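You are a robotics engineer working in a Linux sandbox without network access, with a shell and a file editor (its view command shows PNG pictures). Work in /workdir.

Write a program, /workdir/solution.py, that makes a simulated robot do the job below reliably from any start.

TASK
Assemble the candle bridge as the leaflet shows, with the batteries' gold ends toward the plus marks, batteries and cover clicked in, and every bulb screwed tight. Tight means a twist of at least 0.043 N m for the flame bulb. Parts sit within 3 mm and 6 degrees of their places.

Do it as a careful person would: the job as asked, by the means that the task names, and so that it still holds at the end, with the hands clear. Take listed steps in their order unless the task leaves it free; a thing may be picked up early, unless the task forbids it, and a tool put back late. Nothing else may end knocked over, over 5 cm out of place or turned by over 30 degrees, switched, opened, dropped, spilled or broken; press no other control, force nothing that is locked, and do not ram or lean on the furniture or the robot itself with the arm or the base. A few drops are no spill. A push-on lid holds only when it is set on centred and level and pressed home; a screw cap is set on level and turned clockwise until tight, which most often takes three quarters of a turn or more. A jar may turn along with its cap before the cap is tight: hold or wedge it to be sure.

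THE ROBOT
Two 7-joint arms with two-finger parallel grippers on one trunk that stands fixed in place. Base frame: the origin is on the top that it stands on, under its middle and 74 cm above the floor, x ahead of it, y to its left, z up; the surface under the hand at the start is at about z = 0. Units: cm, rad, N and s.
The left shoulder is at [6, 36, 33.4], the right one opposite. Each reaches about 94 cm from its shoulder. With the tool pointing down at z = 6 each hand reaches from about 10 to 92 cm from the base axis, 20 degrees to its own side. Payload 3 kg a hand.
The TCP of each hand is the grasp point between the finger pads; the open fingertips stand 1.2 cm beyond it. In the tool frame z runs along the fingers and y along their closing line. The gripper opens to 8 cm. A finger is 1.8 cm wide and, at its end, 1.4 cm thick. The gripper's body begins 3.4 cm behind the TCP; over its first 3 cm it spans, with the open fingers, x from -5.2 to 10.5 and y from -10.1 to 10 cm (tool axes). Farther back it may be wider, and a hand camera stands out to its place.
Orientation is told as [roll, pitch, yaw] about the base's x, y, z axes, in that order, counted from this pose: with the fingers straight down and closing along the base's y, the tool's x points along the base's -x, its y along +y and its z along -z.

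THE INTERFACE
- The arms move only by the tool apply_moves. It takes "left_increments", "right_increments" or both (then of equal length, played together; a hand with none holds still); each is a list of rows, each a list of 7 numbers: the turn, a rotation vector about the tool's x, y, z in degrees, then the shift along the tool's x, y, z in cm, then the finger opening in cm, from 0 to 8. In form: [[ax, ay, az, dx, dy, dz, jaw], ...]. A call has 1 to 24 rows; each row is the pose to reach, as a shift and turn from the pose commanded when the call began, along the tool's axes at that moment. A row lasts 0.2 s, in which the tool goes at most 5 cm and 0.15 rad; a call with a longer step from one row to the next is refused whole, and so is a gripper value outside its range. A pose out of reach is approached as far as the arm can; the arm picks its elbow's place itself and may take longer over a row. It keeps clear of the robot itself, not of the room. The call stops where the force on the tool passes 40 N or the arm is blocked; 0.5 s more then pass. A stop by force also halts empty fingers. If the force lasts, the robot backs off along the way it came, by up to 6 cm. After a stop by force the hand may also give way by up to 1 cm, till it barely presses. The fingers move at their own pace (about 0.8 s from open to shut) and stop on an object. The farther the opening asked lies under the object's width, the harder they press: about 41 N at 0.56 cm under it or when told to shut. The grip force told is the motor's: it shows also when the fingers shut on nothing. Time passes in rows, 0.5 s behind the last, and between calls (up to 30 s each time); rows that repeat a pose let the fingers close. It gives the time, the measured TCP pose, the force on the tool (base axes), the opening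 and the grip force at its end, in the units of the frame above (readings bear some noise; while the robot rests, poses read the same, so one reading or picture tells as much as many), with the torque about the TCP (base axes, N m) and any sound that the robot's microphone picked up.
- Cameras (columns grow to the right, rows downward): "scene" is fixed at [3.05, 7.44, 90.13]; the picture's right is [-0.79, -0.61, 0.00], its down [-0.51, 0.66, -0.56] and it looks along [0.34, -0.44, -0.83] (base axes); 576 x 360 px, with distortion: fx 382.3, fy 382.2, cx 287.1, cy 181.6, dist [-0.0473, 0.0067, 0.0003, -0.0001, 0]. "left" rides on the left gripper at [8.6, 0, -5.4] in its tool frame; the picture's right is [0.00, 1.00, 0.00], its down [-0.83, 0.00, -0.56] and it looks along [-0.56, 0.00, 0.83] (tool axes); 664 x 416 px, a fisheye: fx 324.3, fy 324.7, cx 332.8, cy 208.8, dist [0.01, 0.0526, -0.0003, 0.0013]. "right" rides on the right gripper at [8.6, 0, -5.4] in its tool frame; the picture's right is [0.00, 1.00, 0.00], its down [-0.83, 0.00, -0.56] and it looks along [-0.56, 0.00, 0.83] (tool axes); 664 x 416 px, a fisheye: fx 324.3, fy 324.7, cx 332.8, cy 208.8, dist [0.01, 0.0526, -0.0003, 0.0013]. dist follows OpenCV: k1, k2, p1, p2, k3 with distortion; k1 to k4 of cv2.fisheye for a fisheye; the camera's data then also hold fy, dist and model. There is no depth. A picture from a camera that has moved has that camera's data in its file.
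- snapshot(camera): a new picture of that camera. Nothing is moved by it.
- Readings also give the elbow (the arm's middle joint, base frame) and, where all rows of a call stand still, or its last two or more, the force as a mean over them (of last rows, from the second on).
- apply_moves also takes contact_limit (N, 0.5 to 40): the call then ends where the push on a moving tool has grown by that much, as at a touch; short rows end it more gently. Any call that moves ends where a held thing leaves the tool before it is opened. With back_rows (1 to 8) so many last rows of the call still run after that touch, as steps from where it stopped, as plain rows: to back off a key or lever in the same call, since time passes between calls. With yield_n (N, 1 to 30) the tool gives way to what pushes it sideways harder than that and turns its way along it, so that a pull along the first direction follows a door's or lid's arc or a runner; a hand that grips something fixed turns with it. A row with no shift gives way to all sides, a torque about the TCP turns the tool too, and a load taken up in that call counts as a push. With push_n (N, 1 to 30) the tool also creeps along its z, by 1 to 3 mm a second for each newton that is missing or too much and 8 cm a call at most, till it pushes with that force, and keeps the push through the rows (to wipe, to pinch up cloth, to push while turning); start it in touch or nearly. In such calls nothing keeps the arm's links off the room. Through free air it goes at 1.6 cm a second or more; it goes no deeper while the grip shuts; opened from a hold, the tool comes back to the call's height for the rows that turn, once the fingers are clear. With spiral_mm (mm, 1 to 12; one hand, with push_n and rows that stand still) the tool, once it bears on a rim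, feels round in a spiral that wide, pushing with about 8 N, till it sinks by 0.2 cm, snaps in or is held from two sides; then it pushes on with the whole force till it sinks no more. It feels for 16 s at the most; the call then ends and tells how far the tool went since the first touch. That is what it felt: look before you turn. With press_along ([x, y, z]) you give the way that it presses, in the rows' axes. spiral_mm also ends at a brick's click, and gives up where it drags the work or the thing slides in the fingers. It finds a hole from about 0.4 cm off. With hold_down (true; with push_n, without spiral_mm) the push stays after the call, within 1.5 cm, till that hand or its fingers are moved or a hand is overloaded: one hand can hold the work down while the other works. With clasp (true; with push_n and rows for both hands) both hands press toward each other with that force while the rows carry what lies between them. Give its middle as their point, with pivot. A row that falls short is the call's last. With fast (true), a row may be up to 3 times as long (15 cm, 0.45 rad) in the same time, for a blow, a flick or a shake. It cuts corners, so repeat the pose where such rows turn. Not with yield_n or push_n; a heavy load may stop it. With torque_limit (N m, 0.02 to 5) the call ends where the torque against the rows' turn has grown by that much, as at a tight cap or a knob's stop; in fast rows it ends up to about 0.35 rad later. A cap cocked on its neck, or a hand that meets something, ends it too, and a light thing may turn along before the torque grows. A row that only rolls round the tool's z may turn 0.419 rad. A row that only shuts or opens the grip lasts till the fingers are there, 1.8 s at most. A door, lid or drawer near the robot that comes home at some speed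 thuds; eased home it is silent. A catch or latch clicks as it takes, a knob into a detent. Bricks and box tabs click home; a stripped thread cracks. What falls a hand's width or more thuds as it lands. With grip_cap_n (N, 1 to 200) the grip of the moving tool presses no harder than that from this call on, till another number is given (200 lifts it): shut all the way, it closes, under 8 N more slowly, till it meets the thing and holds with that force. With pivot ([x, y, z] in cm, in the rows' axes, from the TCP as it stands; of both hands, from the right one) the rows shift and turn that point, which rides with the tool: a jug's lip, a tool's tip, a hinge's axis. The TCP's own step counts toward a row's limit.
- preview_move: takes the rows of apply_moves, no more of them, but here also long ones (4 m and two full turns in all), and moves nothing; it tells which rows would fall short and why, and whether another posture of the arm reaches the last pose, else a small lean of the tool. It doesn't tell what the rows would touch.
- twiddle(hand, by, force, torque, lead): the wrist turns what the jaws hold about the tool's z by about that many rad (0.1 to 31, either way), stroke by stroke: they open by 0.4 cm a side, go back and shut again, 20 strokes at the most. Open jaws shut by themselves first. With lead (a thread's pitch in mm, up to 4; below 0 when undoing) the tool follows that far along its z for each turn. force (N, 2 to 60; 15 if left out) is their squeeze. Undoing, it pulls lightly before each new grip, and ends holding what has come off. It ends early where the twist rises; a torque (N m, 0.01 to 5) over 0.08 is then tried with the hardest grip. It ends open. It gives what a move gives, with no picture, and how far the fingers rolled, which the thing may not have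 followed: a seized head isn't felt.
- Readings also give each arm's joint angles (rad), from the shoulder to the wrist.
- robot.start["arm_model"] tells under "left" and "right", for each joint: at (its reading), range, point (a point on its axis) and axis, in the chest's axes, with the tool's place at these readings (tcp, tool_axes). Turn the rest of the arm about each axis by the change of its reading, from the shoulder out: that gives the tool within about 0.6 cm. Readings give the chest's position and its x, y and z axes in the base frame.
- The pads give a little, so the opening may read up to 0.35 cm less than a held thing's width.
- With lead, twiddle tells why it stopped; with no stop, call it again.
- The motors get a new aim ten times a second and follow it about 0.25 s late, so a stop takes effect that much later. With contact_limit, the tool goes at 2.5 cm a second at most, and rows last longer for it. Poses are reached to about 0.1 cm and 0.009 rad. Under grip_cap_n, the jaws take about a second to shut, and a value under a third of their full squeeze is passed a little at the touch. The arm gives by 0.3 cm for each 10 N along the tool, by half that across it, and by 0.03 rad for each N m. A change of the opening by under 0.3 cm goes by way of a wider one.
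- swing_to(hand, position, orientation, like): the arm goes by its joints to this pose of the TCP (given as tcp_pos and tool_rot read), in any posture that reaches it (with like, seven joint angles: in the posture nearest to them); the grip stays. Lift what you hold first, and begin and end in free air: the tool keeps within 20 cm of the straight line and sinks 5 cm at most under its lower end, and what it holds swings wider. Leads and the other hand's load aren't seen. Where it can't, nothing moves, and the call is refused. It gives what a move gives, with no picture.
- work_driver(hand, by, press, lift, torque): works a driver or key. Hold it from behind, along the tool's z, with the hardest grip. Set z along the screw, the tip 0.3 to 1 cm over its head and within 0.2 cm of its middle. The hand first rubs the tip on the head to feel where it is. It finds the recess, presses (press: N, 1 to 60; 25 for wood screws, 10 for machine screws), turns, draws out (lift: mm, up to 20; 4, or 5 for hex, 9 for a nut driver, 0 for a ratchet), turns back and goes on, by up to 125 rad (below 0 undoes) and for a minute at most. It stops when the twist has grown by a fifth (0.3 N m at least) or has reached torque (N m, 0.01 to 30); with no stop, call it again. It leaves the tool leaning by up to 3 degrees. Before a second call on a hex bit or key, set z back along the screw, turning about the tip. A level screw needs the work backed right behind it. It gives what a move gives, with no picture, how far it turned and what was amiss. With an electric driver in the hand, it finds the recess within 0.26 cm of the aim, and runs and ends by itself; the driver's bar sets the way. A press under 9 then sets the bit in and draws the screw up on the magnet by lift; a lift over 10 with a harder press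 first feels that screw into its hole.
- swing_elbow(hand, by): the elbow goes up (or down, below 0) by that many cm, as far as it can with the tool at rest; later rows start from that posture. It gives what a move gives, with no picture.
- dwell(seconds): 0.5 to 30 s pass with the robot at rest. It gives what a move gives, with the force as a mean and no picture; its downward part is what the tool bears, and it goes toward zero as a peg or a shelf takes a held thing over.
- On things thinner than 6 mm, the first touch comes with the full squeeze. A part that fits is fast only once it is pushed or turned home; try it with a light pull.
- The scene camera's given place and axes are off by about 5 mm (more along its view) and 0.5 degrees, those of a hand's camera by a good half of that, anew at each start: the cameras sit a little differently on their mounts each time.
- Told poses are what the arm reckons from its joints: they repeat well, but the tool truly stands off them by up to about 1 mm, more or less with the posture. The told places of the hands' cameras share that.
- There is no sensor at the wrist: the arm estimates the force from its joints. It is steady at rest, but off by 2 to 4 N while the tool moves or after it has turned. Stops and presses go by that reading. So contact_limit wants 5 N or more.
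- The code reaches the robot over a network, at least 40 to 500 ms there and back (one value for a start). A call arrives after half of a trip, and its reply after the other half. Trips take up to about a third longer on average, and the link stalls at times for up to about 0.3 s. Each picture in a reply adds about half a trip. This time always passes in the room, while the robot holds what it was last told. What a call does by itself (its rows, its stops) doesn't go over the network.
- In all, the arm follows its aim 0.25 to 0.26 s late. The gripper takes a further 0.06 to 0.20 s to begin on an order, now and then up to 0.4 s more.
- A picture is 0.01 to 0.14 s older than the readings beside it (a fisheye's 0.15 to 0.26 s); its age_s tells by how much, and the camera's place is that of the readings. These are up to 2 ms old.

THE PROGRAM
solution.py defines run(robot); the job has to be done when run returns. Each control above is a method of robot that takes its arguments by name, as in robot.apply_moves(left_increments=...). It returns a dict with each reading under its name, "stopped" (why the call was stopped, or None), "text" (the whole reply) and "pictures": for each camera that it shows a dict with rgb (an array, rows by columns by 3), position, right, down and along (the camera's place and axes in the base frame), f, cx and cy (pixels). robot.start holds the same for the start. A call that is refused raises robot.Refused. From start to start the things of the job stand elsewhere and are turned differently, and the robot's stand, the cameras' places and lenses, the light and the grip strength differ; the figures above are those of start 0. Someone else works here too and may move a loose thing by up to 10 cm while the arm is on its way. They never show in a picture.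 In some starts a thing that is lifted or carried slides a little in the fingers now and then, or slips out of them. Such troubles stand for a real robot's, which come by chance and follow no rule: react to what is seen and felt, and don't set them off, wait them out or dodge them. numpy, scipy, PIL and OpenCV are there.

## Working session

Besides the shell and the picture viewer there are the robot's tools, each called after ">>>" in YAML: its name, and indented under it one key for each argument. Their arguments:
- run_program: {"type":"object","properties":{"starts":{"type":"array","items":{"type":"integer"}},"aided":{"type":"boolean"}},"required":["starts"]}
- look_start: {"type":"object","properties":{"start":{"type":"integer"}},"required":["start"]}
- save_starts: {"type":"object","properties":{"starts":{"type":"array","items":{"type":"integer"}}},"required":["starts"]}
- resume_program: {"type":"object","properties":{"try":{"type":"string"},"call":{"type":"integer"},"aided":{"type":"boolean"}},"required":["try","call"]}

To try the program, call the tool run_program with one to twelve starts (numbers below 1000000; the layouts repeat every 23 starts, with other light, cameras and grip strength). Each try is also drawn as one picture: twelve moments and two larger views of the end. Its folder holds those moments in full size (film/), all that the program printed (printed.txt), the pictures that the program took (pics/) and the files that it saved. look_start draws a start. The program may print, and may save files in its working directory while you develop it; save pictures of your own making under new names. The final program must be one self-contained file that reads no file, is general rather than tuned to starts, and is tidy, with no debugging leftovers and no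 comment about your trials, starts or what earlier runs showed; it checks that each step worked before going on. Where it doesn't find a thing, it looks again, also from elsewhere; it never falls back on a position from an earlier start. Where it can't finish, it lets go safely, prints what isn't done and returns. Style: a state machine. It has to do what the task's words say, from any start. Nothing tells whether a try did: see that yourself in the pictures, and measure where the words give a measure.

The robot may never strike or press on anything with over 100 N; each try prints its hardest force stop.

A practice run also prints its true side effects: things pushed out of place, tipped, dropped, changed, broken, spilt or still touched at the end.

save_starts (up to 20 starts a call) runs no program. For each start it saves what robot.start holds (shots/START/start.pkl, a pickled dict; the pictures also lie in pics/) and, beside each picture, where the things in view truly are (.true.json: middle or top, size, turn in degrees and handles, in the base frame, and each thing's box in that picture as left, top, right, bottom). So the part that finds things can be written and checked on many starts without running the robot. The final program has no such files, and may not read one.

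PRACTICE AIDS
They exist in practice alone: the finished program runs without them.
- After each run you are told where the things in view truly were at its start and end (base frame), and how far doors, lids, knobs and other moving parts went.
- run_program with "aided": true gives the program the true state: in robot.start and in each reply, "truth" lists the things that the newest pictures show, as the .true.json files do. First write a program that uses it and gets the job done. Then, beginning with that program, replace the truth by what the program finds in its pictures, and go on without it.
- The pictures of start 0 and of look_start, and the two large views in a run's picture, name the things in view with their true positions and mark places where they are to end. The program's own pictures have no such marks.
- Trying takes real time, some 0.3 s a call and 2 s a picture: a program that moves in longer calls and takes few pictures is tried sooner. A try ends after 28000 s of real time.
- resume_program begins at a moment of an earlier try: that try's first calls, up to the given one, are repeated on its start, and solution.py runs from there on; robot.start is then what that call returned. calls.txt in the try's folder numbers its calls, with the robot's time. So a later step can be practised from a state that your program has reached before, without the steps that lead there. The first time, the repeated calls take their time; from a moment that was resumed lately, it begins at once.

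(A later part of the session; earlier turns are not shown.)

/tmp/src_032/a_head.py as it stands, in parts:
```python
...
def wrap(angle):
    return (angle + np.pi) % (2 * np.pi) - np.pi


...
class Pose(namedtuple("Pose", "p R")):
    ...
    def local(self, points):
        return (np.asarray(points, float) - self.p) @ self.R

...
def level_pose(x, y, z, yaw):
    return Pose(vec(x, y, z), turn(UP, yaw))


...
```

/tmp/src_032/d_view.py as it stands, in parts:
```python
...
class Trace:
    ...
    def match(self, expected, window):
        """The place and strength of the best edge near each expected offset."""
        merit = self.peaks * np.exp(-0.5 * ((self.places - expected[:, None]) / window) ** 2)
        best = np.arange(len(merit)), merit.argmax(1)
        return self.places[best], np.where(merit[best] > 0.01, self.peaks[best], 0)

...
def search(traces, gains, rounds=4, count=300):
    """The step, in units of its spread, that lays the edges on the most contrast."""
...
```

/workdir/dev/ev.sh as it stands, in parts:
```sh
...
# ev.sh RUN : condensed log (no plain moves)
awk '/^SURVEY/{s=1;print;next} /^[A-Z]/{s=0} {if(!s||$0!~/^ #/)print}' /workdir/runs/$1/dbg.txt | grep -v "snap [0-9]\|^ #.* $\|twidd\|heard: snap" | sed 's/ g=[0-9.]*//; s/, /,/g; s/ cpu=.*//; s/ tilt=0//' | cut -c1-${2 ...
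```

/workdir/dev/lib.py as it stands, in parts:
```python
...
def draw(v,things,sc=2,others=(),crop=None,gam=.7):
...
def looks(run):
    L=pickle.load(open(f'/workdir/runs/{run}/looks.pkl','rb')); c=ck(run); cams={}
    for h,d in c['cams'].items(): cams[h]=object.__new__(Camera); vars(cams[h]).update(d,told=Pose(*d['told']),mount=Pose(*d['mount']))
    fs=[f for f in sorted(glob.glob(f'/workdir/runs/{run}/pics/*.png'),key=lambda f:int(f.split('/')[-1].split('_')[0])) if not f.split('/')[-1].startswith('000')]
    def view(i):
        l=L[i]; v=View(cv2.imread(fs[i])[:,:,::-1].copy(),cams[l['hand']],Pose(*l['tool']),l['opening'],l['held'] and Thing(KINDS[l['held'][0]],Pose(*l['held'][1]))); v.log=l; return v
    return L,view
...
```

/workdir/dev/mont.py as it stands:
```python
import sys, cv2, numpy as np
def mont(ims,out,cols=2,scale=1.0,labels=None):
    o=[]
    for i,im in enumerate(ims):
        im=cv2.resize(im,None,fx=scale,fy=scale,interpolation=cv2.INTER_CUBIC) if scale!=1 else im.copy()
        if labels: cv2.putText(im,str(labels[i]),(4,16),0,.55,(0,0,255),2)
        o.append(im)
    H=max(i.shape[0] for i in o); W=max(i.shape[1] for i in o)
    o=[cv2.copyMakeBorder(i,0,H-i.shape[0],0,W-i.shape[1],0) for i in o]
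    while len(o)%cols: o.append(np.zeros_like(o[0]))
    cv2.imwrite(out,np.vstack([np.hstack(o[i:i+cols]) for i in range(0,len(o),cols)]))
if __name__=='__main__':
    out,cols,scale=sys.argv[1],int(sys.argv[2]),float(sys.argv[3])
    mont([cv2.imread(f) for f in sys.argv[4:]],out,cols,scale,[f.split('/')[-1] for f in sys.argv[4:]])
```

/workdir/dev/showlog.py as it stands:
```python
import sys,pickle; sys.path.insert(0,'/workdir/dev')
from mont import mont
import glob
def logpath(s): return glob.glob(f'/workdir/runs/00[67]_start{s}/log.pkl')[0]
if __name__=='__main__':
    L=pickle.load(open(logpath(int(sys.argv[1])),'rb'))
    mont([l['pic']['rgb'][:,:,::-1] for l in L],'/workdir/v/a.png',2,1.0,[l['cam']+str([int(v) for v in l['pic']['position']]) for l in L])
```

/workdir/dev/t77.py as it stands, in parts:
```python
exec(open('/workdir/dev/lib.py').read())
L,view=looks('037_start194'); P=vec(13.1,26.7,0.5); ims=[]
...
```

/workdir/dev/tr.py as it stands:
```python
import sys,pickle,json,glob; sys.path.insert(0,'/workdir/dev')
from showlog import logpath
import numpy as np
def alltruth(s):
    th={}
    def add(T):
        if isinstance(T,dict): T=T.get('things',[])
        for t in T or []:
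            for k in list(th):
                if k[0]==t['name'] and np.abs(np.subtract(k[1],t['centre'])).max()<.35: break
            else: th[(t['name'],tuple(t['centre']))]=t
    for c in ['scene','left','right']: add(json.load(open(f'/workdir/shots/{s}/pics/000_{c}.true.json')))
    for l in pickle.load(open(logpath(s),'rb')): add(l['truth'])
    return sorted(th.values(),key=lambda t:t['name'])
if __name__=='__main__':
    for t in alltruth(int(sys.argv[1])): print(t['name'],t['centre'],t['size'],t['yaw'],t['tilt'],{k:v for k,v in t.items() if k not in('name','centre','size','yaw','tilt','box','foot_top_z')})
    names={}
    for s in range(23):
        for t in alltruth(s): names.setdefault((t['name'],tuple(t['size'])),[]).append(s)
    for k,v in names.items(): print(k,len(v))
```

```bash
cd /workdir; for r in 199 187; do N=$(grep -n "TROUBLE stopped" runs/037_start$r/dbg.txt | head -1| cut -d: -f1); echo == $r $N; sed -n "$((N-16)),$((N+14))p" runs/037_start$r/dbg.txt | cut -c1-230; done
```

```text
== 199 307
 #238 snap 44 
   held d=[-0.14, -0.0, -0.05] rot=[0.0, 0.02, -0.0] ev=0.42 ag=0.82 
CARRY cover at +0 cm cpu=64/313
 #239 swing l t=427 p=[29.7, -1.76, 13.27] r=[0.0, 0.0, 1.57] F=[-0.1, -0.2, -0.5] o=4.0 g=21.1 [0.1, 0.1, 0.9, 2.6, -0.2, 0.5, -3.5] 
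ALIGN cover at +0 cm cpu=64/313
 #241 snap 45 
   held d=[-0.13, -0.0, -0.06] rot=[0.0, 0.01, 0.0] ev=0.32 ag=0.82 
   bridge agree=0.72 p=[33.33, 1.48, 0.02] err=[0.03, -0.02, 0.02] tilt=0 yaw=-90.0/-90.0
 #242 apply* l t=430 p=[29.75, -1.72, 8.32] r=[0.0, 0.0, 1.57] F=[0.3, -0.5, 0.2] o=4.0 g=20.3  
 #244 snap 46 
   held d=[-0.14, -0.0, -0.04] rot=[0.0, 0.01, 0.0] ev=0.34 ag=0.77 
   bridge agree=0.66 p=[33.33, 1.48, 0.02] err=[0.03, -0.02, 0.02] tilt=0 yaw=-90.0/-90.0
 #245 apply l t=433 p=[29.75, -1.72, 8.31] r=[0.0, 0.0, 1.57] F=[0.0, -0.5, -0.1] o=4.0 g=20.5  
INSERT cover at +0 cm cpu=65/313
 #246 apply* l t=435 p=[29.77, -1.73, 6.64] r=[0.0, 0.0, 1.57] F=[-0.5, 0.2, -0.4] o=4.0 g=20.5  
 #247 apply* l t=436 p=[29.79, -1.72, 5.64] r=[0.0, 0.0, 1.57] F=[0.8, 0.0, -1.1] o=4.0 g=20.4  
  TROUBLE stopped in row 3 (left hand): the force on the tool passed its limit at 40 N (the readings are from after the stop); the commanded pose is now the measured one
RECOVER cover at +0 cm cpu=65/313
 #249 apply l t=439 p=[29.85, -1.68, 13.54] r=[0.0, 0.0, 1.57] F=[0.0, 0.6, -1.2] o=4.0 g=20.3  
CHOOSE cover at +0 cm cpu=65/313
CARRY cover at +0 cm cpu=65/313
 #250 swing l t=440 p=[29.72, -1.72, 13.28] r=[0.0, 0.0, 1.57] F=[-0.1, 0.2, -0.6] o=4.0 g=20.2 [0.1, 0.1, 0.9, 2.6, -0.2, 0.5, -3.5] 
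ALIGN cover at +0 cm cpu=65/313
 #252 snap 47 
   held d=[-0.14, -0.0, -0.05] rot=[0.0, 0.01, 0.0] ev=0.34 ag=0.82 
   bridge agree=0.72 p=[33.32, 1.48, 0.01] err=[0.02, -0.02, 0.01] tilt=0 yaw=-90.0/-90.0
 #253 apply* l t=443 p=[29.71, -1.77, 8.22] r=[0.0, 0.0, 1.57] F=[0.6, 0.3, -0.8] o=4.0 g=20.3  
 #255 snap 48 
   held d=[-0.12, -0.0, -0.04] rot=[0.0, 0.02, -0.0] ev=0.32 ag=0.79 
   bridge agree=0.67 p=[33.32, 1.49, 0.0] err=[0.02, -0.01, 0.0] tilt=0 yaw=-90.0/-90.0
 #256 apply l t=446 p=[29.7, -1.77, 8.23] r=[0.0, 0.0, 1.57] F=[0.6, 0.4, -0.6] o=4.0 g=20.6  
== 187 241
 #158 swing l t=301 p=[32.43, -6.38, 16.61] r=[0.0, -0.0, 1.65] F=[1.1, 1.0, -2.5] o=3.99 g=24.8 [0.3, 0.2, 0.7, 2.4, -0.2, 0.6, -3.5] ['head pan, tilt: [-0.103, 1.152]']
 #159 swing l t=302 p=[32.41, -6.37, 13.25] r=[0.0, -0.0, 1.65] F=[0.0, 0.7, -0.9] o=3.99 g=24.7 [0.3, 0.3, 0.6, 2.4, -0.3, 0.6, -3.4] ['head pan, tilt: [-0.103, 1.152]']
ALIGN cover at +0 cm cpu=27/289
 #160 dwell l t=304 p=[32.41, -6.36, 13.27] r=[0.0, -0.0, 1.65] F=[-0.1, 0.1, -0.9] o=3.99 g=25.1  ['head pan, tilt: [-0.103, 1.152]']
 #161 snap 31 
   held d=[0.06, -0.05, -0.04] rot=[0.01, -0.01, -0.0] ev=0.18 ag=0.70 
   bridge agree=0.67 p=[36.3, -9.17, 0.05] err=[-0.0, 0.03, 0.05] tilt=0 yaw=-85.6/-86.0
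 #162 apply* l t=307 p=[32.39, -6.3, 8.3] r=[0.0, 0.0, 1.64] F=[0.7, -1.1, -0.9] o=3.99 g=25.2  ['head pan, tilt: [-0.103, 1.152]']
 #163 dwell l t=309 p=[32.39, -6.3, 8.31] r=[0.0, 0.0, 1.64] F=[0.8, -1.0, -1.2] o=3.99 g=25.2  ['head pan, tilt: [-0.103, 1.152]']
 #164 snap 32 
   held d=[0.05, -0.04, -0.04] rot=[0.0, -0.01, -0.0] ev=0.18 ag=0.69 
   bridge agree=0.62 p=[36.29, -9.17, 0.04] err=[-0.01, 0.03, 0.04] tilt=0 yaw=-85.6/-86.0
 #165 apply l t=310 p=[32.49, -6.31, 8.32] r=[0.0, 0.0, 1.64] F=[1.0, -0.1, -2.0] o=3.99 g=25.0  ['head pan, tilt: [-0.103, 1.152]']
INSERT cover at +0 cm cpu=27/296
 #166 apply* l t=313 p=[32.42, -6.31, 6.72] r=[0.0, 0.0, 1.64] F=[-0.5, 0.3, -0.8] o=3.99 g=25.5  ['head pan, tilt: [-0.103, 1.152]']
 #167 apply* l t=315 p=[32.51, -6.34, 5.53] r=[0.0, -0.0, 1.65] F=[0.5, -1.2, 0.1] o=3.99 g=24.9  ['head pan, tilt: [-0.103, 1.152]']
  TROUBLE stopped in row 3 (left hand): the force on the tool passed its limit at 40 N (the readings are from after the stop); the commanded pose is now the measured one
RECOVER cover at +0 cm cpu=27/296
 #168 dwell l t=316 p=[32.52, -6.35, 5.6] r=[0.0, -0.0, 1.65] F=[0.3, -0.2, 0.1] o=3.99 g=25.3  ['head pan, tilt: [-0.103, 1.152]']
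 #169 apply l t=318 p=[32.54, -6.32, 13.55] r=[0.0, -0.0, 1.65] F=[1.3, -0.3, -0.9] o=3.99 g=25.3  ['head pan, tilt: [-0.103, 1.152]']
CHOOSE cover at +0 cm cpu=27/296
CARRY cover at +0 cm cpu=27/296
 #170 swing l t=320 p=[32.55, -6.33, 23.39] r=[-0.0, -0.01, 1.65] F=[1.4, -0.8, -1.2] o=3.99 g=24.8 [0.2, -0.0, 0.8, 2.3, 0.0, 0.8, -3.6] ['head pan, tilt: [-0.103, 1.152]']
 #171 swing l t=325 p=[32.99, -12.59, 19.99] r=[0.0, 0.01, -1.5] F=[1.2, 0.2, -0.8] o=3.99 g=25.3 [0.9, 0.2, 0.2, 2.2, -0.1, 0.8, -0.4] ['head pan, tilt: [-0.103, 1.152]']
 #172 swing l t=326 p=[32.97, -12.61, 13.27] r=[0.0, 0.01, -1.5] F=[0.2, -0.7, -0.2] o=3.99 g=25.7 [1.0, 0.3, 0.1, 2.2, -0.1, 0.6, -0.4] ['head pan, tilt: [-0.103, 1.152]']
ALIGN cover at +0 cm cpu=28/296
 #173 dwell l t=328 p=[32.97, -12.6, 13.28] r=[0.0, 0.01, -1.5] F=[0.4, -0.5, -0.7] o=3.99 g=24.6  ['head pan, tilt: [-0.103, 1.152]']
 #174 snap 33 
   held d=[0.06, -0.02, -0.06] rot=[-0.01, 0.0, -0.0] ev=0.20 ag=0.73 
   bridge agree=0.66 p=[36.29, -9.17, 0.04] err=[-0.01, 0.03, 0.04] tilt=0 yaw=-85.4/-86.0
CARRY cover at +0 cm cpu=28/299
```

```bash
cd /workdir; export OMP_NUM_THREADS=1 OPENBLAS_NUM_THREADS=1; cat > dev/t78.py <<'E'
exec(open('/workdir/dev/lib.py').read())
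import re
rows=[]
for f in sorted(glob.glob('/workdir/runs/03[0127]*/dbg.txt')):
    T=open(f).read().split('\n'); br=None
    for i,l in enumerate(T):
        m=re.search(r'bridge agree=\S+ p=(\[.*?\]).*yaw=(\S+)/',l)
        if m: br=(eval(m[1]),float(m[2]))
        if l.startswith('INSERT cover'):
            j=i+1; last=None; tr=''
            while not re.match('[A-Z]',T[j]):
                m=re.search(r'apply\* (\w) t=\d+ p=(\[.*?\]) r=(\[.*?\]) F=(\[.*?\])',T[j])
                if m: last=m
                if 'TROUBLE' in T[j]: tr='TROUBLE'
                j+=1
            if not last or not br: continue
            B=level_pose(*br[0],np.radians(br[1])); p=B.local(eval(last[2])); yaw=np.degrees(wrap(eval(last[3])[2]-np.radians(br[1])))
            rows.append((last[1],int(round(abs(yaw)/180)),np.sign(p[0]),f.split('/')[-2][-12:].replace('_start',':'),p.round(2),round(yaw,1),eval(last[3])[:2],eval(last[4]),tr,T[j][:8]))
for r in sorted(rows,key=lambda r:r[:4]): print(*r)
E
python3 dev/t78.py
```

```text
l 0 -1.0 030:141 [-12.31 -15.32   3.88] 41.0 [0.02, -0.03] [0.0, -0.7, 0.4]  RELEASE 
l 0 -1.0 031:164 [-11.76 -15.18   3.88] 40.9 [0.05, -0.0] [0.3, -0.8, 0.7]  RELEASE 
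l 0 -1.0 031:171 [ -5.19 -14.58   3.79] 44.8 [0.05, 0.02] [-2.0, -0.9, 0.5]  RELEASE 
l 0 -1.0 037:187 [-12.14 -15.1    3.4 ] 40.7 [0.01, -0.01] [-1.3, -0.8, 0.0]  RELEASE 
l 1 -1.0 030:139 [-3.1  -3.67  5.42] 180.0 [0.0, 0.0] [-0.7, 0.5, -0.3]  RELEASE 
l 1 -1.0 031:164 [-3.16 -3.59  5.15] -179.9 [0.01, 0.01] [0.0, -0.8, -0.9]  RELEASE 
l 1 -1.0 031:168 [-3.12 -3.57  5.16] 180.0 [0.0, 0.0] [1.2, 0.3, -0.4]  RELEASE 
l 1 -1.0 031:171 [-3.11 -3.56  5.26] -179.8 [0.01, 0.02] [-1.7, 1.5, -0.5]  RELEASE 
l 1 -1.0 031:178 [-3.11 -3.6   5.41] -179.4 [-0.01, 0.0] [-0.4, 2.4, -1.2]  RELEASE 
l 1 -1.0 032:162 [-3.1  -3.62  5.21] -179.9 [0.0, 0.0] [-0.3, -0.2, 0.4]  RELEASE 
l 1 -1.0 032:166 [-3.13 -3.57  5.32] 179.6 [-0.0, -0.01] [0.9, -0.3, 0.1]  RELEASE 
l 1 -1.0 032:170 [-3.12 -3.58  5.15] 179.9 [0.0, -0.0] [0.1, -0.6, 1.0]  RELEASE 
l 1 -1.0 032:173 [-3.05 -3.5   5.32] 179.8 [0.0, 0.01] [-1.5, -0.4, -1.6]  RELEASE 
l 1 -1.0 032:175 [-3.12 -3.62  5.24] 179.7 [0.0, 0.01] [0.1, 2.4, -1.6]  RELEASE 
l 1 -1.0 032:177 [-3.03 -3.59  5.27] -179.5 [0.0, 0.0] [0.3, 2.3, 0.0]  RELEASE 
l 1 -1.0 037:187 [-3.11 -3.55  5.49] -179.9 [0.0, -0.0] [0.5, -1.2, 0.1] TROUBLE RECOVER 
l 1 -1.0 037:192 [-3.05 -3.59  5.19] 179.9 [-0.01, -0.0] [0.0, 1.3, -0.3]  RELEASE 
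l 1 -1.0 037:197 [ -9.94 -10.72   2.27] 129.6 [-0.0, 0.79] [0.1, -0.4, 0.6]  RELEASE 
l 1 -1.0 037:206 [-3.11 -3.6   5.25] -179.9 [-0.0, 0.0] [-1.2, -3.6, 1.3]  RELEASE 
l 1 1.0 030:141 [ 3.12 -3.53  7.16] -179.9 [0.0, 0.0] [-0.2, 0.3, 1.4]  ALIGN co
l 1 1.0 030:141 [ 3.09 -3.58  7.18] -180.0 [-0.0, 0.0] [0.7, -0.1, 1.4]  ALIGN co
l 1 1.0 030:141 [ 3.02 -3.55  7.18] -179.4 [-0.0, 0.0] [1.0, 0.2, 0.8]  ALIGN co
l 1 1.0 030:141 [ 3.31 -3.63  7.17] -179.9 [-0.0, 0.0] [-0.5, -0.7, 1.6]  ALIGN co
l 1 1.0 030:141 [ 3.14 -3.8   7.17] -179.9 [0.0, 0.0] [-0.5, -1.0, 2.0]  ALIGN co
l 1 1.0 030:141 [ 3.15 -3.4   7.17] -179.9 [0.0, 0.0] [-0.6, -0.3, 1.3] TROUBLE RECOVER 
l 1 1.0 030:141 [ 3.15 -3.52  7.15] -179.9 [0.0, 0.0] [1.2, -0.9, -0.4]  RELEASE 
l 1 1.0 031:174 [ 3.16 -3.56  5.14] -179.8 [0.0, 0.0] [-1.0, -0.1, -0.3]  RELEASE 
l 1 1.0 031:176 [ 3.15 -3.6   5.17] 179.9 [0.01, 0.0] [-1.4, -0.4, 0.4]  RELEASE 
l 1 1.0 031:180 [ 3.11 -3.53  5.39] 179.7 [0.0, -0.01] [-0.3, -0.5, -1.4]  RELEASE 
l 1 1.0 031:181 [ 3.08 -3.53  5.39] -179.9 [0.0, -0.01] [-1.5, 1.0, -0.6]  RELEASE 
l 1 1.0 031:182 [ 3.11 -3.62  5.44] -180.0 [0.0, 0.0] [-0.9, 0.5, -0.7]  RELEASE 
l 1 1.0 032:163 [ 3.2  -3.61  5.22] 179.6 [0.0, -0.0] [1.5, 0.0, 0.0]  RELEASE 
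l 1 1.0 032:165 [ 3.18 -3.64  5.29] -179.9 [-0.0, 0.0] [-0.8, 1.7, -2.5]  RELEASE 
l 1 1.0 032:167 [ 3.21 -3.59  5.32] 180.0 [-0.0, 0.01] [0.1, -1.4, 0.1]  RELEASE 
l 1 1.0 037:187 [ 3.13 -3.61  5.29] 179.5 [0.01, 0.0] [-0.7, 0.4, 0.6]  RELEASE 
l 1 1.0 037:190 [ 3.16 -3.64  5.44] 179.6 [-0.01, 0.0] [2.2, 1.5, 5.6]  RELEASE 
l 1 1.0 037:197 [ 3.19 -3.52  5.17] -179.9 [0.01, -0.0] [-0.5, 1.1, -0.4]  RELEASE 
l 1 1.0 037:199 [ 3.2  -3.54  5.62] 180.0 [0.0, 0.0] [0.8, 0.0, -1.1] TROUBLE RECOVER 
l 1 1.0 037:199 [ 3.26 -3.59  5.76] 180.0 [0.0, 0.0] [-0.3, -0.4, 1.7]  RELEASE 
l 1 1.0 037:204 [ 3.16 -3.57  5.27] 179.5 [-0.0, 0.01] [-1.2, 0.1, -0.4]  RELEASE 
r 0 -1.0 030:139 [-5.25 14.71  2.34] 52.7 [-0.0, 0.52] [0.4, 0.7, -1.8]  RELEASE 
r 0 -1.0 031:172 [-3.02 -3.56  5.22] -0.3 [0.0, 0.02] [0.8, -0.4, -0.5]  RELEASE 
r 0 -1.0 031:174 [ -8.96 -12.2    3.79] -49.7 [0.04, 0.0] [-0.4, 0.2, 0.3]  RELEASE 
r 0 -1.0 031:178 [-13.96 -11.79   2.29] 85.4 [0.0, 0.52] [1.8, -0.4, 0.1]  RELEASE 
r 0 -1.0 032:162 [-3.24 15.12  2.27] 52.6 [0.0, 0.51] [0.1, 1.1, -0.9]  RELEASE 
r 0 -1.0 032:166 [-30.52  21.31   3.46] 45.0 [-0.0, 0.0] [0.9, -1.6, -1.3]  RELEASE 
r 0 -1.0 032:173 [-31.82  -2.53   3.33] 78.9 [-0.0, 0.05] [0.4, -0.3, 1.3]  RELEASE 
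r 0 -1.0 037:194 [-3.23 -3.64  5.73] 0.0 [0.0, 0.0] [1.1, -0.2, -1.4]  RELEASE 
r 0 1.0 032:161 [ 3.02 -3.65  5.32] -0.1 [0.0, -0.0] [-2.2, 1.7, 0.9]  RELEASE 
r 0 1.0 032:167 [49.   28.33  3.42] -51.1 [0.0, -0.01] [-0.3, -0.9, 0.2]  RELEASE 
r 0 1.0 032:177 [ 30.65 -33.32   3.48] 83.9 [-0.0, -0.02] [-1.4, -1.6, 2.3]  RELEASE 
r 0 1.0 037:190 [51.38 31.43  3.54] -52.8 [0.0, -0.01] [-0.5, 0.1, -0.7]  RELEASE 
r 0 1.0 037:192 [13.03 34.19  2.36] 4.9 [0.0, 0.52] [-0.5, 0.0, -0.7]  RELEASE 
r 0 1.0 037:200 [ 2.99 -4.03  5.25] 0.0 [0.3, -0.01] [0.1, 3.8, 0.2]  RELEASE 
r 0 1.0 037:202 [ 2.96 -3.57  5.21] 0.1 [0.0, 0.02] [3.1, 0.7, 0.2]  RELEASE 
r 1 -1.0 037:187 [-14.7  -17.2    2.28] 130.9 [0.01, 0.52] [-1.1, 2.3, -0.8]  RELEASE 
r 1 -1.0 037:202 [-38.61 -42.17   3.41] 175.2 [0.01, 0.0] [1.1, -0.9, 0.3]  RELEASE 
r 1 -1.0 037:206 [-32.65  30.74   3.55] 135.3 [-0.0, 0.01] [1.2, 0.2, -0.1]  RELEASE 
```

```bash
cd /workdir; cat runs/037_start199/printed.txt | head -12; N=$(grep -n "TROUBLE the fingers" runs/037_start199/dbg.txt | head -1| cut -d: -f1); sed -n "$((N-14)),$((N+75))p" runs/037_start199/dbg.txt | sed 's/ cpu=.*//; s/, /,/g' | cut -c1-140 | grep -v snap
```

```text
pick: the fingers closed to 0.0 cm at the battery
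done: battery at -3 cm
pick: the fingers closed to 5.2 cm at the battery
pick: the fingers closed to 5.2 cm at the battery
pick: the fingers closed to 5.2 cm at the battery
pick: the fingers closed to 5.2 cm at the battery
no way to the battery at +3 cm yet
done: battery at +3 cm
insert: stopped in row 3 (left hand): the force on the tool passed its limit at 40 N (the readings are from after the stop); the commanded pose is now the measured one
done: cover at +0 cm
done: drip ring at -12 cm
done: drip ring at +12 cm
 #35 swing r t=68 p=[53.1,-45.22,41.13] r=[0.1,0.34,-0.22] F=[0.8,1.6,-0.6] o=8.0 g=0.0 [1.0,-0.1,-1.2,1.9,0.0,1.6,0.0] 
 #36 swing r t=71 p=[25.61,-87.97,40.09] r=[0.08,0.11,-1.19] F=[2.1,2.2,1.1] o=8.0 g=0.1 [0.9,-0.1,-2.0,1.8,-0.0,1.4,0.0] 
 #37 swing l t=74 p=[61.74,48.97,39.04] r=[-0.04,0.02,0.86] F=[-0.9,-0.1,1.5] o=8.0 g=0.2 [0.6,0.1,-0.9,1.9,0.1,1.2,0.6] 
 #38 swing l t=76 p=[50.24,-2.4,26.16] r=[0.0,0.26,0.58] F=[1.6,0.5,2.3] o=8.0 g=0.0 [0.4,0.2,0.3,1.9,0.2,1.1,1.1] 
 #39 swing l t=77 p=[50.24,-2.32,14.68] r=[0.0,0.26,0.58] F=[-0.7,0.1,2.7] o=8.0 g=0.1 [0.4,0.4,0.3,2.0,0.2,0.8,1.1] 
   battery ev=0.46 ag=0.83 p=[47.27,-4.33,1.29] ax=[0.56,-0.83,-0.0]  
 #42 apply* l t=81 p=[48.92,-3.16,8.87] r=[0.0,0.26,0.6] F=[0.0,-0.3,-0.5] o=6.02 g=0.1  
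   battery ev=0.40 ag=0.85 p=[47.26,-4.34,1.29] ax=[0.56,-0.83,-0.0]  
 #45 apply* l t=84 p=[48.34,-3.65,5.93] r=[0.0,0.26,0.6] F=[0.7,0.5,0.1] o=6.02 g=0.1  
PICK battery at -3 cm
 #46 apply* l t=86 p=[47.47,-4.21,2.08] r=[0.0,0.26,0.6] F=[-1.3,1.3,1.2] o=6.02 g=0.0  
 #47 apply l t=89 p=[47.47,-4.28,2.07] r=[-0.01,0.26,0.6] F=[-1.3,0.8,0.3] o=0.0 g=20.0  
  TROUBLE the fingers closed to 0.0 cm at the battery
RECOVER battery at -3 cm
 #49 apply l t=91 p=[47.47,-4.29,2.06] r=[-0.01,0.26,0.6] F=[-1.1,0.7,0.4] o=3.01 g=0.1  
 #50 apply l t=93 p=[47.39,-4.2,10.1] r=[-0.01,0.26,0.6] F=[0.4,0.5,-1.6] o=3.01 g=0.0  
CHOOSE battery at -3 cm
   right cost=0.6 battery at [61.3,-32.2,1.3] grip=1 seat
LOOK battery at -3 cm
 #51 swing l t=95 p=[47.4,-4.27,29.96] r=[-0.01,0.26,0.6] F=[0.4,0.8,-1.1] o=3.01 g=0.1 [0.4,0.2,0.3,2.0,0.2,1.1,1.2] 
 #52 swing l t=97 p=[61.31,47.54,39.64] r=[-0.07,0.06,0.88] F=[-1.0,-0.6,-1.2] o=3.01 g=0.1 [0.5,0.0,-0.7,1.9,0.1,1.3,0.6] 
 #53 swing l t=101 p=[25.52,87.99,40.25] r=[-0.09,0.11,1.19] F=[-1.2,0.6,-1.0] o=3.01 g=0.0 [0.8,-0.1,-2.0,1.8,-0.0,1.4,0.0] 
 #54 swing r t=105 p=[53.77,-66.07,36.29] r=[-0.04,0.02,0.96] F=[-2.7,-1.6,0.0] o=8.0 g=0.1 [0.6,0.0,-1.2,2.0,-0.0,1.1,-1.5] 
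 #55 swing r t=108 p=[61.25,-32.21,22.58] r=[0.0,0.0,3.14] F=[-2.2,-4.4,0.7] o=8.0 g=0.1 [0.1,0.2,-0.0,2.2,0.0,0.8,-3.1] 
 #56 swing r t=108 p=[61.33,-32.26,15.18] r=[0.0,-0.0,3.13] F=[-3.1,-2.2,3.2] o=8.0 g=0.0 [0.1,0.3,-0.0,2.2,0.0,0.7,-3.1] 
   battery ev=0.51 ag=0.83 p=[61.34,-32.18,1.29] ax=[0.02,1.0,0.0]  
 #59 apply* r t=113 p=[61.34,-32.18,9.08] r=[0.0,-0.0,3.12] F=[-0.1,-1.4,-1.4] o=6.02 g=0.0  
   battery ev=0.44 ag=0.74 p=[61.34,-32.19,1.29] ax=[0.02,1.0,-0.0]  
 #62 apply* r t=116 p=[61.38,-32.11,6.16] r=[0.0,0.01,3.12] F=[0.0,-1.3,0.0] o=6.02 g=0.0  
PICK battery at -3 cm
 #63 apply* r t=118 p=[61.35,-32.23,2.14] r=[-0.01,-0.01,3.12] F=[-0.5,1.5,-0.4] o=6.02 g=0.0  
 #64 apply r t=120 p=[61.35,-32.23,2.14] r=[-0.01,-0.0,3.13] F=[-0.7,1.6,0.0] o=4.96 g=20.1  
 #65 apply r t=122 p=[61.27,-32.16,8.09] r=[-0.01,-0.01,3.13] F=[-0.9,0.9,-3.5] o=4.96 g=21.0  
   held d=[-0.02,0.06,-0.01] rot=[-0.01,0.0,0.0] ev=0.09 ag=0.80 
CARRY battery at -3 cm
 #68 swing r t=125 p=[61.32,-32.2,19.0] r=[-0.01,-0.01,3.13] F=[0.5,2.2,-1.4] o=4.96 g=20.6 [0.0,0.2,0.1,2.2,-0.0,0.7,-3.1] 
 #69 swing r t=132 p=[29.68,4.25,22.46] r=[-0.01,-0.01,0.0] F=[4.9,4.5,-1.3] o=4.96 g=20.5 [0.9,-0.1,0.2,2.5,0.0,0.8,1.0] 
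 #70 swing r t=133 p=[29.67,4.29,11.26] r=[-0.01,-0.01,0.0] F=[4.5,5.7,-2.6] o=4.96 g=20.0 [1.0,0.2,0.1,2.5,-0.1,0.5,1.1] 
ALIGN battery at -3 cm
   held d=[-0.05,0.05,0.01] rot=[-0.01,0.01,0.0] ev=0.32 ag=0.80 
   bridge agree=0.72 p=[33.34,1.44,-0.02] err=[0.04,-0.06,-0.02] tilt=0 yaw=-90.0/-90.0
 #73 apply* r t=137 p=[29.7,4.16,6.23] r=[-0.01,-0.0,0.0] F=[-1.2,-1.0,-2.1] o=4.96 g=20.4  
   held d=[-0.02,0.05,0.01] rot=[-0.0,0.0,0.0] ev=0.30 ag=0.82 
   bridge agree=0.70 p=[33.34,1.46,-0.02] err=[0.04,-0.04,-0.02] tilt=0 yaw=-90.0/-90.0
 #76 apply r t=139 p=[29.68,4.24,6.36] r=[-0.01,-0.0,0.0] F=[-0.3,-2.2,-1.6] o=4.96 g=20.2  
INSERT battery at -3 cm
 #77 apply* r t=140 p=[29.67,4.28,5.25] r=[-0.01,-0.0,0.0] F=[-1.5,2.4,-0.3] o=4.96 g=20.6  
RELEASE battery at -3 cm
 #78 apply r t=142 p=[29.67,4.28,5.25] r=[-0.01,-0.0,-0.01] F=[-1.4,2.2,0.8] o=5.57 g=0.1  
 #79 apply r t=143 p=[29.72,4.19,12.26] r=[-0.01,0.0,-0.01] F=[-0.6,0.7,-0.9] o=5.57 g=0.0  
CHECK battery at -3 cm
   bridge agree=0.77 p=[33.35,1.45,-0.04] err=[0.05,-0.05,-0.04] tilt=0 yaw=-90.0/-90.0
   battery ev=0.49 ag=0.88 p=[29.68,4.32,3.29] ax=[0.0,-1.0,0.0]  off=[-0.07,0.07,0.72]
PRESS battery at -3 cm
 #82 swing r t=145 p=[29.79,4.25,10.53] r=[0.0,0.0,0.0] F=[-1.0,1.0,0.7] o=5.57 g=0.0 [0.9,0.2,0.1,2.5,-0.0,0.4,1.1] 
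 #83 apply r t=148 p=[29.78,4.24,10.53] r=[0.0,0.0,0.0] F=[-2.3,1.0,0.9] o=0.0 g=26.6  
 #84 apply* r t=149 p=[29.76,4.31,7.54] r=[-0.0,-0.0,-0.0] F=[-0.3,-0.3,0.4] o=0.0 g=26.6  
 #86 apply r t=154 p=[29.74,4.23,7.41] r=[-0.0,-0.0,-0.0] F=[0.9,0.1,-2.6] o=0.0 g=26.0  
 #87 apply r t=155 p=[29.73,4.14,12.48] r=[0.0,-0.0,-0.0] F=[2.1,0.8,-2.5] o=5.98 g=0.1  
CHECK battery at -3 cm
   bridge agree=0.76 p=[33.31,1.42,-0.03] err=[0.01,-0.08,-0.03] tilt=0 yaw=-90.0/-90.0
   battery ev=0.55 ag=0.78 p=[29.71,4.31,2.43] ax=[0.0,-1.0,-0.0]  off=[-0.0,0.08,-0.14]
CHOOSE battery at -3 cm
   right cost=1.8 battery at [47.3,-4.3,1.3] grip=1 seat
LOOK battery at +3 cm
 #90 swing r t=159 p=[29.75,4.13,29.98] r=[0.0,-0.0,-0.0] F=[1.2,-0.4,-2.2] o=5.98 g=0.1 [0.9,-0.2,0.1,2.4,0.0,1.0,1.0] 
 #91 swing r t=161 p=[50.23,-2.3,14.62] r=[0.0,0.26,0.6] F=[0.5,0.0,-1.0] o=5.98 g=0.1 [0.7,0.4,-0.0,2.0,0.0,1.0,0.0] 
   battery ev=0.00 ag=0.00 p=[47.22,-4.43,1.29] ax=[0.57,-0.82,-0.0]  
CHOOSE battery at +3 cm
   right cost=8.1 battery at [49.0,-13.9,1.3] grip=58 ASIDE
LOOK battery at +3 cm
 #94 swing r t=168 p=[49.07,-13.9,14.94] r=[0.0,0.0,-0.61] F=[1.8,3.1,-2.3] o=5.98 g=0.2 [0.5,0.1,0.0,2.5,0.0,0.6,1.1] 
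   battery ev=0.51 ag=0.69 p=[48.98,-13.85,1.29] ax=[0.19,-0.98,-0.0]  
 #97 apply* r t=172 p=[48.98,-13.82,8.96] r=[0.0,0.0,-0.59] F=[-1.8,-0.5,1.3] o=6.08 g=0.1  
   battery ev=0.51 ag=0.65 p=[48.98,-13.86,1.29] ax=[0.19,-0.98,-0.0]  
 #100 apply* r t=175 p=[48.93,-13.81,5.91] r=[0.0,0.0,-0.57] F=[1.2,-0.6,1.1] o=6.08 g=0.0  
PICK battery at +3 cm
```

```bash
cd /workdir; N=$(grep -n "TROUBLE the fingers" runs/037_start199/dbg.txt | head -1| cut -d: -f1); sed -n "$((N+75)),$((N+190))p" runs/037_start199/dbg.txt | sed 's/ cpu=.*//; s/, /,/g' | grep -v "snap\|swing" | cut -c1-120 | grep -v "^ALIGN\|^LOOK\|^RECOVER\|^CHOOSE"| head -64
export OMP_NUM_THREADS=1 OPENBLAS_NUM_THREADS=1; cat > dev/t77.py <<'E'
exec(open('/workdir/dev/lib.py').read())
L,view=looks('037_start199'); out=[]
for i,l in enumerate(L):
    if l['n'] in (96,99): out.append(cv2.resize(draw(view(i),[],2),(996,624)))
cv2.imwrite('v/a.png',np.vstack(out))
E
python3 dev/t77.py
```

```text
PICK battery at +3 cm
 #101 apply* r t=178 p=[48.96,-13.95,1.98] r=[-0.01,-0.0,-0.58] F=[0.6,0.5,-1.0] o=6.08 g=0.1  
 #102 apply r t=179 p=[48.95,-13.95,1.98] r=[-0.01,-0.0,-0.58] F=[0.6,0.5,-1.0] o=5.15 g=20.3  
  TROUBLE the fingers closed to 5.2 cm at the battery
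 #104 apply r t=182 p=[48.94,-13.95,1.97] r=[-0.01,-0.0,-0.58] F=[0.4,0.6,-1.1] o=6.14 g=0.0  
 #105 apply r t=183 p=[48.95,-13.94,9.96] r=[-0.01,-0.0,-0.58] F=[0.2,-0.6,-1.6] o=6.14 g=0.0  
   left cost=8.1 battery at [49.0,-13.9,1.3] grip=58 ASIDE
   battery ev=0.39 ag=0.77 p=[48.89,-13.92,1.29] ax=[0.19,-0.98,-0.0]  
 #114 apply* l t=206 p=[48.89,-14.0,8.9] r=[0.0,0.0,-0.58] F=[0.8,-0.1,-0.6] o=6.11 g=0.1  
   battery ev=0.41 ag=0.68 p=[48.86,-13.93,1.29] ax=[0.2,-0.98,-0.0]  
 #117 apply* l t=209 p=[48.86,-13.95,5.92] r=[0.0,0.0,-0.57] F=[-0.4,0.0,0.9] o=6.11 g=0.2  
PICK battery at +3 cm
 #118 apply* l t=211 p=[48.84,-14.0,1.98] r=[-0.0,-0.0,-0.58] F=[-0.9,-0.4,-0.1] o=6.11 g=0.0  
 #119 apply l t=213 p=[48.84,-14.01,1.98] r=[-0.0,-0.0,-0.58] F=[-1.0,-0.5,0.1] o=5.15 g=19.7  
  TROUBLE the fingers closed to 5.2 cm at the battery
 #121 apply l t=215 p=[48.84,-14.0,1.97] r=[-0.0,-0.0,-0.58] F=[-0.9,-0.3,0.1] o=6.14 g=0.0  
 #122 apply l t=217 p=[48.87,-13.92,9.99] r=[-0.0,-0.01,-0.58] F=[-0.2,-0.3,-0.8] o=6.14 g=0.1  
   left cost=6.1 battery at [48.9,-13.9,1.3] grip=45 ASIDE
   battery ev=0.40 ag=0.57 p=[49.48,-13.91,1.29] ax=[0.21,-0.98,-0.0]  
   right cost=8.2 battery at [49.5,-13.9,1.3] grip=58 ASIDE
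   battery ev=0.50 ag=0.80 p=[49.53,-13.92,1.29] ax=[0.19,-0.98,-0.0]  
 #133 apply* r t=252 p=[49.56,-13.76,8.93] r=[0.0,0.0,-0.57] F=[0.8,-1.5,-0.1] o=6.05 g=0.2  
   battery ev=0.49 ag=0.66 p=[49.49,-13.92,1.29] ax=[0.2,-0.98,-0.0]  
 #136 apply* r t=255 p=[49.52,-13.91,5.98] r=[0.0,0.0,-0.57] F=[-0.7,0.5,-0.9] o=6.05 g=0.1  
PICK battery at +3 cm
 #137 apply* r t=257 p=[49.53,-13.94,1.95] r=[0.0,-0.0,-0.57] F=[0.5,-0.1,1.4] o=6.05 g=0.1  
 #138 apply r t=259 p=[49.52,-13.94,1.93] r=[0.0,-0.01,-0.57] F=[0.1,-0.5,-0.3] o=5.15 g=20.2  
  TROUBLE the fingers closed to 5.2 cm at the battery
 #140 apply r t=261 p=[49.52,-13.94,1.93] r=[0.0,-0.01,-0.57] F=[0.3,-0.1,-0.5] o=6.14 g=0.0  
 #141 apply r t=263 p=[49.51,-14.02,9.96] r=[0.0,-0.01,-0.57] F=[0.8,0.0,-0.7] o=6.14 g=0.1  
   left cost=9.6 battery at [49.5,-13.9,1.3] grip=58 ASIDE
   battery ev=0.41 ag=0.73 p=[49.52,-13.83,1.29] ax=[0.21,-0.98,-0.0]  
 #150 apply* l t=286 p=[49.49,-13.85,8.91] r=[0.0,0.0,-0.57] F=[-1.1,-0.5,0.1] o=6.14 g=0.0  
   battery ev=0.40 ag=0.64 p=[49.5,-13.85,1.29] ax=[0.22,-0.97,0.0]  
 #153 apply* l t=289 p=[49.48,-13.82,5.92] r=[0.0,0.0,-0.55] F=[1.4,-0.6,0.4] o=6.14 g=0.2  
PICK battery at +3 cm
 #154 apply* l t=292 p=[49.53,-13.9,1.92] r=[0.0,0.0,-0.54] F=[-0.6,1.6,-0.7] o=6.14 g=0.0  
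 #155 apply l t=293 p=[49.53,-13.9,1.94] r=[0.0,0.0,-0.54] F=[-0.5,1.7,-0.6] o=5.18 g=23.0  
  TROUBLE the fingers closed to 5.2 cm at the battery
 #157 apply l t=295 p=[49.53,-13.9,1.93] r=[0.0,0.0,-0.54] F=[-0.9,1.5,-0.8] o=6.18 g=0.1  
 #158 apply l t=297 p=[49.53,-13.86,10.01] r=[0.0,0.0,-0.54] F=[-0.7,1.1,-1.7] o=6.18 g=0.1  
SURVEY battery at +3 cm
   bridge agree=0.78 p=[33.26,1.46,0.03] err=[-0.04,-0.04,0.03] tilt=0 yaw=-90.0/-90.0
   battery ev=-0.00 ag=0.29 p=[29.66,-1.34,2.63] ax=[0.0,-1.0,0.0]  
   left cost=2.0 battery at [49.5,-13.9,1.3] grip=1 seat
   battery ev=0.51 ag=0.88 p=[49.58,-13.85,1.29] ax=[0.19,-0.98,-0.0]  
 #195 apply* l t=364 p=[49.6,-13.85,9.08] r=[0.0,0.0,0.19] F=[0.4,0.0,-0.7] o=5.98 g=0.1  
   battery ev=0.51 ag=0.86 p=[49.58,-13.87,1.29] ax=[0.19,-0.98,-0.0]  
```

View /workdir/v/a.png

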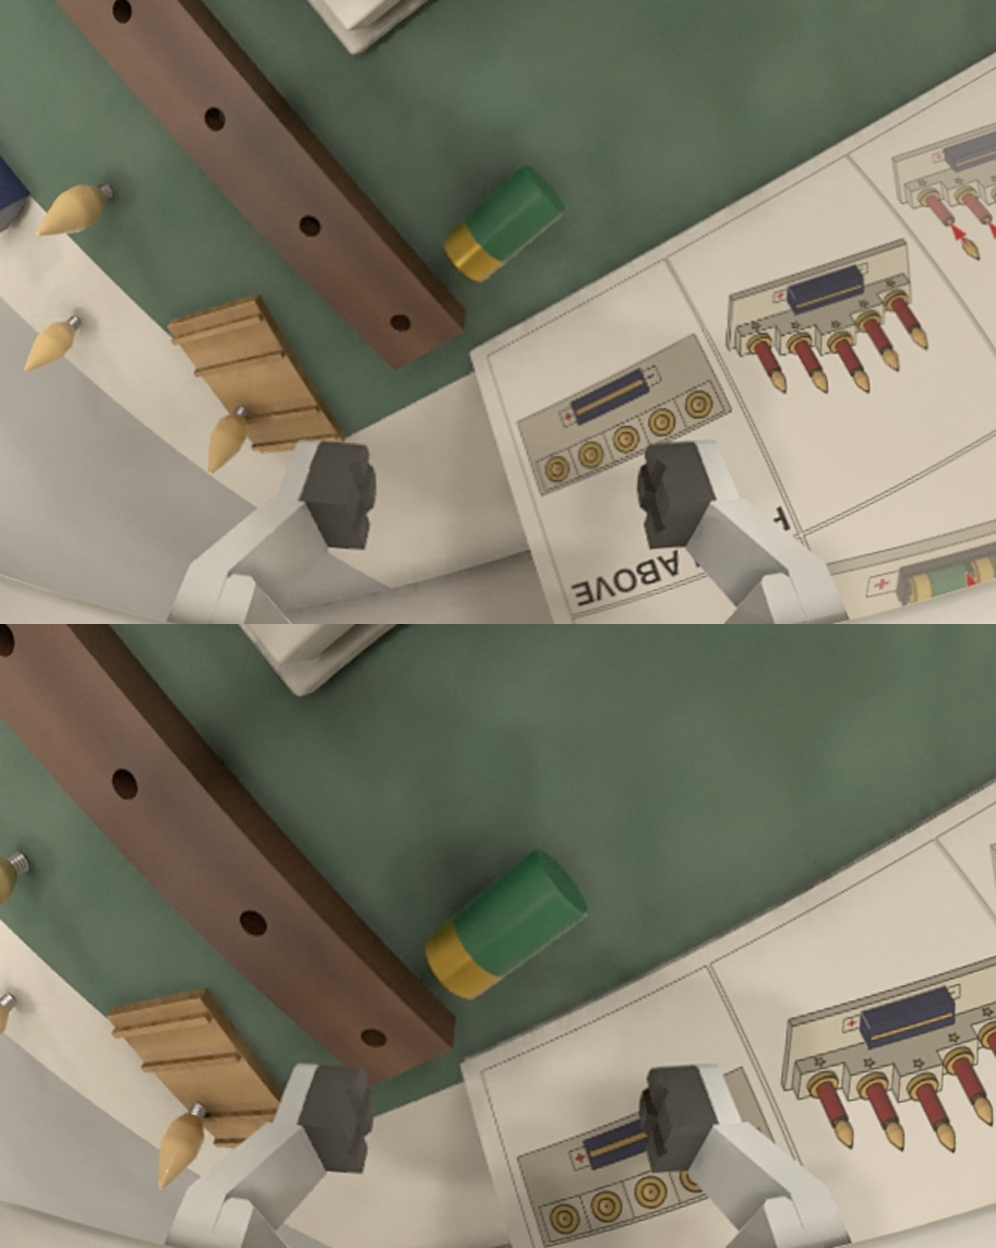

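```bash
cd /workdir; N=$(grep -n "TROUBLE the hand does not" runs/037_start206/dbg.txt | head -1| cut -d: -f1); sed -n "$((N-10)),$((N+62))p" runs/037_start206/dbg.txt | sed 's/ cpu=.*//; s/, /,/g; s/ g=[0-9.]*//' | grep -v "snap" | cut -c1-250 | grep -v "^ALIGN\|^LOOK\|^RECOVER\|^CHOOSE"| head -48
```

```text
 #78 swing l t=152 p=[58.55,-0.22,37.92] r=[0.1,-0.3,0.09] F=[-0.8,-0.4,-2.4] o=5.94 [1.3,0.2,-0.7,1.8,-0.2,1.0,0.8] 
 #79 swing l t=154 p=[66.48,35.71,44.03] r=[0.11,-0.24,0.48] F=[0.4,-1.0,-0.1] o=5.94 [1.3,0.1,-1.2,1.8,-0.1,1.2,0.6] 
 #80 swing l t=156 p=[53.21,69.01,44.41] r=[0.04,-0.08,0.86] F=[0.7,-0.8,-2.4] o=5.94 [1.1,0.0,-1.7,1.8,-0.0,1.3,0.3] 
 #81 swing l t=158 p=[25.62,87.98,39.11] r=[-0.07,0.13,1.19] F=[0.6,0.1,-1.8] o=5.94 [1.1,-0.1,-2.3,1.8,-0.0,1.4,0.0] 
 #82 swing r t=160 p=[22.8,-95.03,41.67] r=[-0.59,-0.15,-0.55] F=[-0.1,-0.9,-1.1] o=5.57 [-0.0,-0.2,-1.1,2.1,-0.8,0.8,-0.2] 
 #83 swing r t=162 p=[34.3,-85.95,39.72] r=[-0.96,0.13,0.47] F=[-1.8,0.4,1.8] o=5.57 [-0.3,-0.3,-0.9,2.3,-1.6,0.2,-0.2] 
 #84 swing r t=165 p=[14.93,-49.68,6.05] r=[0.0,0.0,2.29] F=[-4.5,2.5,3.8] o=5.57 [-0.7,0.1,-0.5,2.9,-2.7,-0.1,-0.8] 
   battery ev=0.09 ag=0.81 p=[14.79,-49.42,1.29] ax=[-0.66,0.75,-0.0]  
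 #87 apply r t=168 p=[15.01,-49.66,7.85] r=[-0.0,0.0,2.29] F=[-4.5,2.3,3.9] o=3.52  ["right hand out of reach,approached as far as the arm can: row 2 (row 2: the arm would meet the robot's body; "]
  TROUBLE the hand does not get to its pose
 #89 apply r t=170 p=[15.01,-49.67,7.83] r=[-0.0,0.0,2.29] F=[-4.2,2.3,3.2] o=4.53  
 #90 apply r t=171 p=[15.01,-49.67,7.83] r=[-0.0,0.0,2.29] F=[-4.1,2.3,3.3] o=4.53  ['right hand out of reach,approached as far as the arm can: row 1 (row 1: joint 5 at its end (1 is at the shoul']
   right cost=13.1 battery at [14.8,-49.4,1.3] grip=57 ASIDE
 #91 swing r t=176 p=[32.69,-59.72,18.93] r=[-0.41,0.14,1.64] F=[-3.3,1.4,3.1] o=4.53 [-0.4,-0.1,-0.7,2.6,-2.4,-0.4,-0.3] 
 #92 swing r t=178 p=[14.78,-49.37,6.0] r=[-0.0,-0.0,1.49] F=[-3.8,2.4,3.1] o=4.53 [-0.8,0.1,-0.4,2.9,-2.7,-0.1,0.0] 
   battery ev=0.12 ag=0.62 p=[14.82,-49.43,1.29] ax=[-0.66,0.75,-0.0]  
 #95 apply r t=180 p=[14.82,-49.41,7.62] r=[0.0,0.0,1.49] F=[-3.3,2.6,3.5] o=6.03  ["right hand out of reach,approached as far as the arm can: row 2 (row 2: the arm would meet the robot's body; "]
  TROUBLE the hand does not get to its pose
 #97 apply r t=183 p=[14.83,-49.42,7.6] r=[0.0,0.0,1.49] F=[-3.0,2.4,3.7] o=7.04  
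 #98 apply r t=184 p=[14.83,-49.42,7.6] r=[0.0,0.0,1.49] F=[-2.8,2.4,3.6] o=7.04  ['right hand out of reach,approached as far as the arm can: row 1 (row 1: joint 5 at its end (1 is at the shoul']
   right cost=13.7 battery at [14.8,-49.4,1.3] grip=56 ASIDE
 #99 swing r t=190 p=[32.38,-47.88,12.34] r=[-0.09,0.17,2.65] F=[-5.8,3.2,4.7] o=7.04 [-0.1,0.0,-0.5,2.7,-2.7,-0.3,-0.5] 
 #100 swing r t=191 p=[14.82,-49.41,5.97] r=[-0.0,0.0,2.69] F=[-4.1,3.4,4.2] o=7.04 [-0.7,0.1,-0.5,2.9,-2.6,-0.1,-1.3] 
   battery ev=0.10 ag=0.67 p=[14.79,-49.44,1.29] ax=[-0.67,0.74,-0.0]  
 #103 apply r t=194 p=[14.82,-49.46,7.59] r=[0.0,0.0,2.7] F=[-5.1,3.9,3.7] o=4.73  ["right hand out of reach,approached as far as the arm can: row 2 (row 2: the arm would meet the robot's body; "]
  TROUBLE the hand does not get to its pose
 #105 apply r t=197 p=[14.81,-49.46,7.59] r=[0.0,0.0,2.7] F=[-5.2,3.9,3.9] o=5.74  
 #106 apply r t=198 p=[14.81,-49.46,7.59] r=[0.0,0.0,2.7] F=[-5.4,3.8,3.9] o=5.74  ['right hand out of reach,approached as far as the arm can: row 1 (row 1: joint 5 at its end (1 is at the shoul']
   right cost=15.2 battery at [14.8,-49.4,1.3] grip=55 ASIDE
 #107 swing r t=203 p=[23.51,-51.34,10.4] r=[-0.08,0.09,2.33] F=[-4.3,3.6,4.8] o=5.74 [-0.1,0.0,-0.9,2.8,-2.7,-0.3,-0.5] 
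 #108 swing r t=205 p=[14.79,-49.47,5.89] r=[0.0,0.0,1.91] F=[-3.3,3.2,4.2] o=5.74 [-0.8,0.1,-0.4,2.9,-2.7,-0.1,-0.4] 
   battery ev=0.09 ag=0.67 p=[14.8,-49.44,1.29] ax=[-0.66,0.76,-0.0]  
 #111 apply r t=208 p=[14.76,-49.42,7.64] r=[-0.0,0.0,1.9] F=[-4.7,2.6,3.3] o=4.73  ["right hand out of reach,approached as far as the arm can: row 2 (row 2: the arm would meet the robot's body; "]
  TROUBLE the hand does not get to its pose
 #113 apply r t=210 p=[14.76,-49.43,7.61] r=[-0.0,0.0,1.9] F=[-3.9,2.3,3.4] o=5.74  
 #114 apply r t=211 p=[14.76,-49.43,7.61] r=[-0.0,0.0,1.9] F=[-3.9,2.2,3.8] o=5.74  ['right hand out of reach,approached as far as the arm can: row 1 (row 1: joint 5 at its end (1 is at the shoul']
   right cost=7.3 battery at [14.8,-49.4,1.3] grip=46 ASIDE
 #115 swing r t=221 p=[14.66,-52.08,11.89] r=[-0.18,0.0,2.28] F=[-4.7,3.5,3.5] o=5.74 [-1.2,-0.0,-0.2,2.8,-2.8,-0.4,-0.9] 
   battery ev=0.28 ag=0.76 p=[14.84,-49.44,1.29] ax=[-0.66,0.75,-0.0]  
 #118 apply* r t=224 p=[14.94,-51.75,8.9] r=[-0.18,-0.0,2.29] F=[0.6,0.4,0.0] o=3.54  
   battery ev=0.22 ag=0.73 p=[14.81,-49.44,1.29] ax=[-0.66,0.75,-0.0]  
 #121 apply* r t=228 p=[15.46,-51.33,5.96] r=[-0.17,0.0,2.3] F=[0.5,-0.9,-1.3] o=3.54  
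PICK battery at +3 cm
 #122 apply* r t=230 p=[15.99,-50.95,2.05] r=[-0.18,0.0,2.3] F=[0.0,0.3,0.5] o=3.54  
 #123 apply r t=231 p=[15.99,-50.94,2.02] r=[-0.18,0.0,2.3] F=[0.0,0.7,0.5] o=2.51  
 #124 apply r t=232 p=[16.02,-50.93,5.63] r=[-0.18,0.0,2.3] F=[0.7,-0.2,0.6] o=2.51  
   held d=[-0.09,-0.0,-0.06] rot=[0.0,0.01,-0.0] ev=0.10 ag=0.75 
CARRY battery at +3 cm
```

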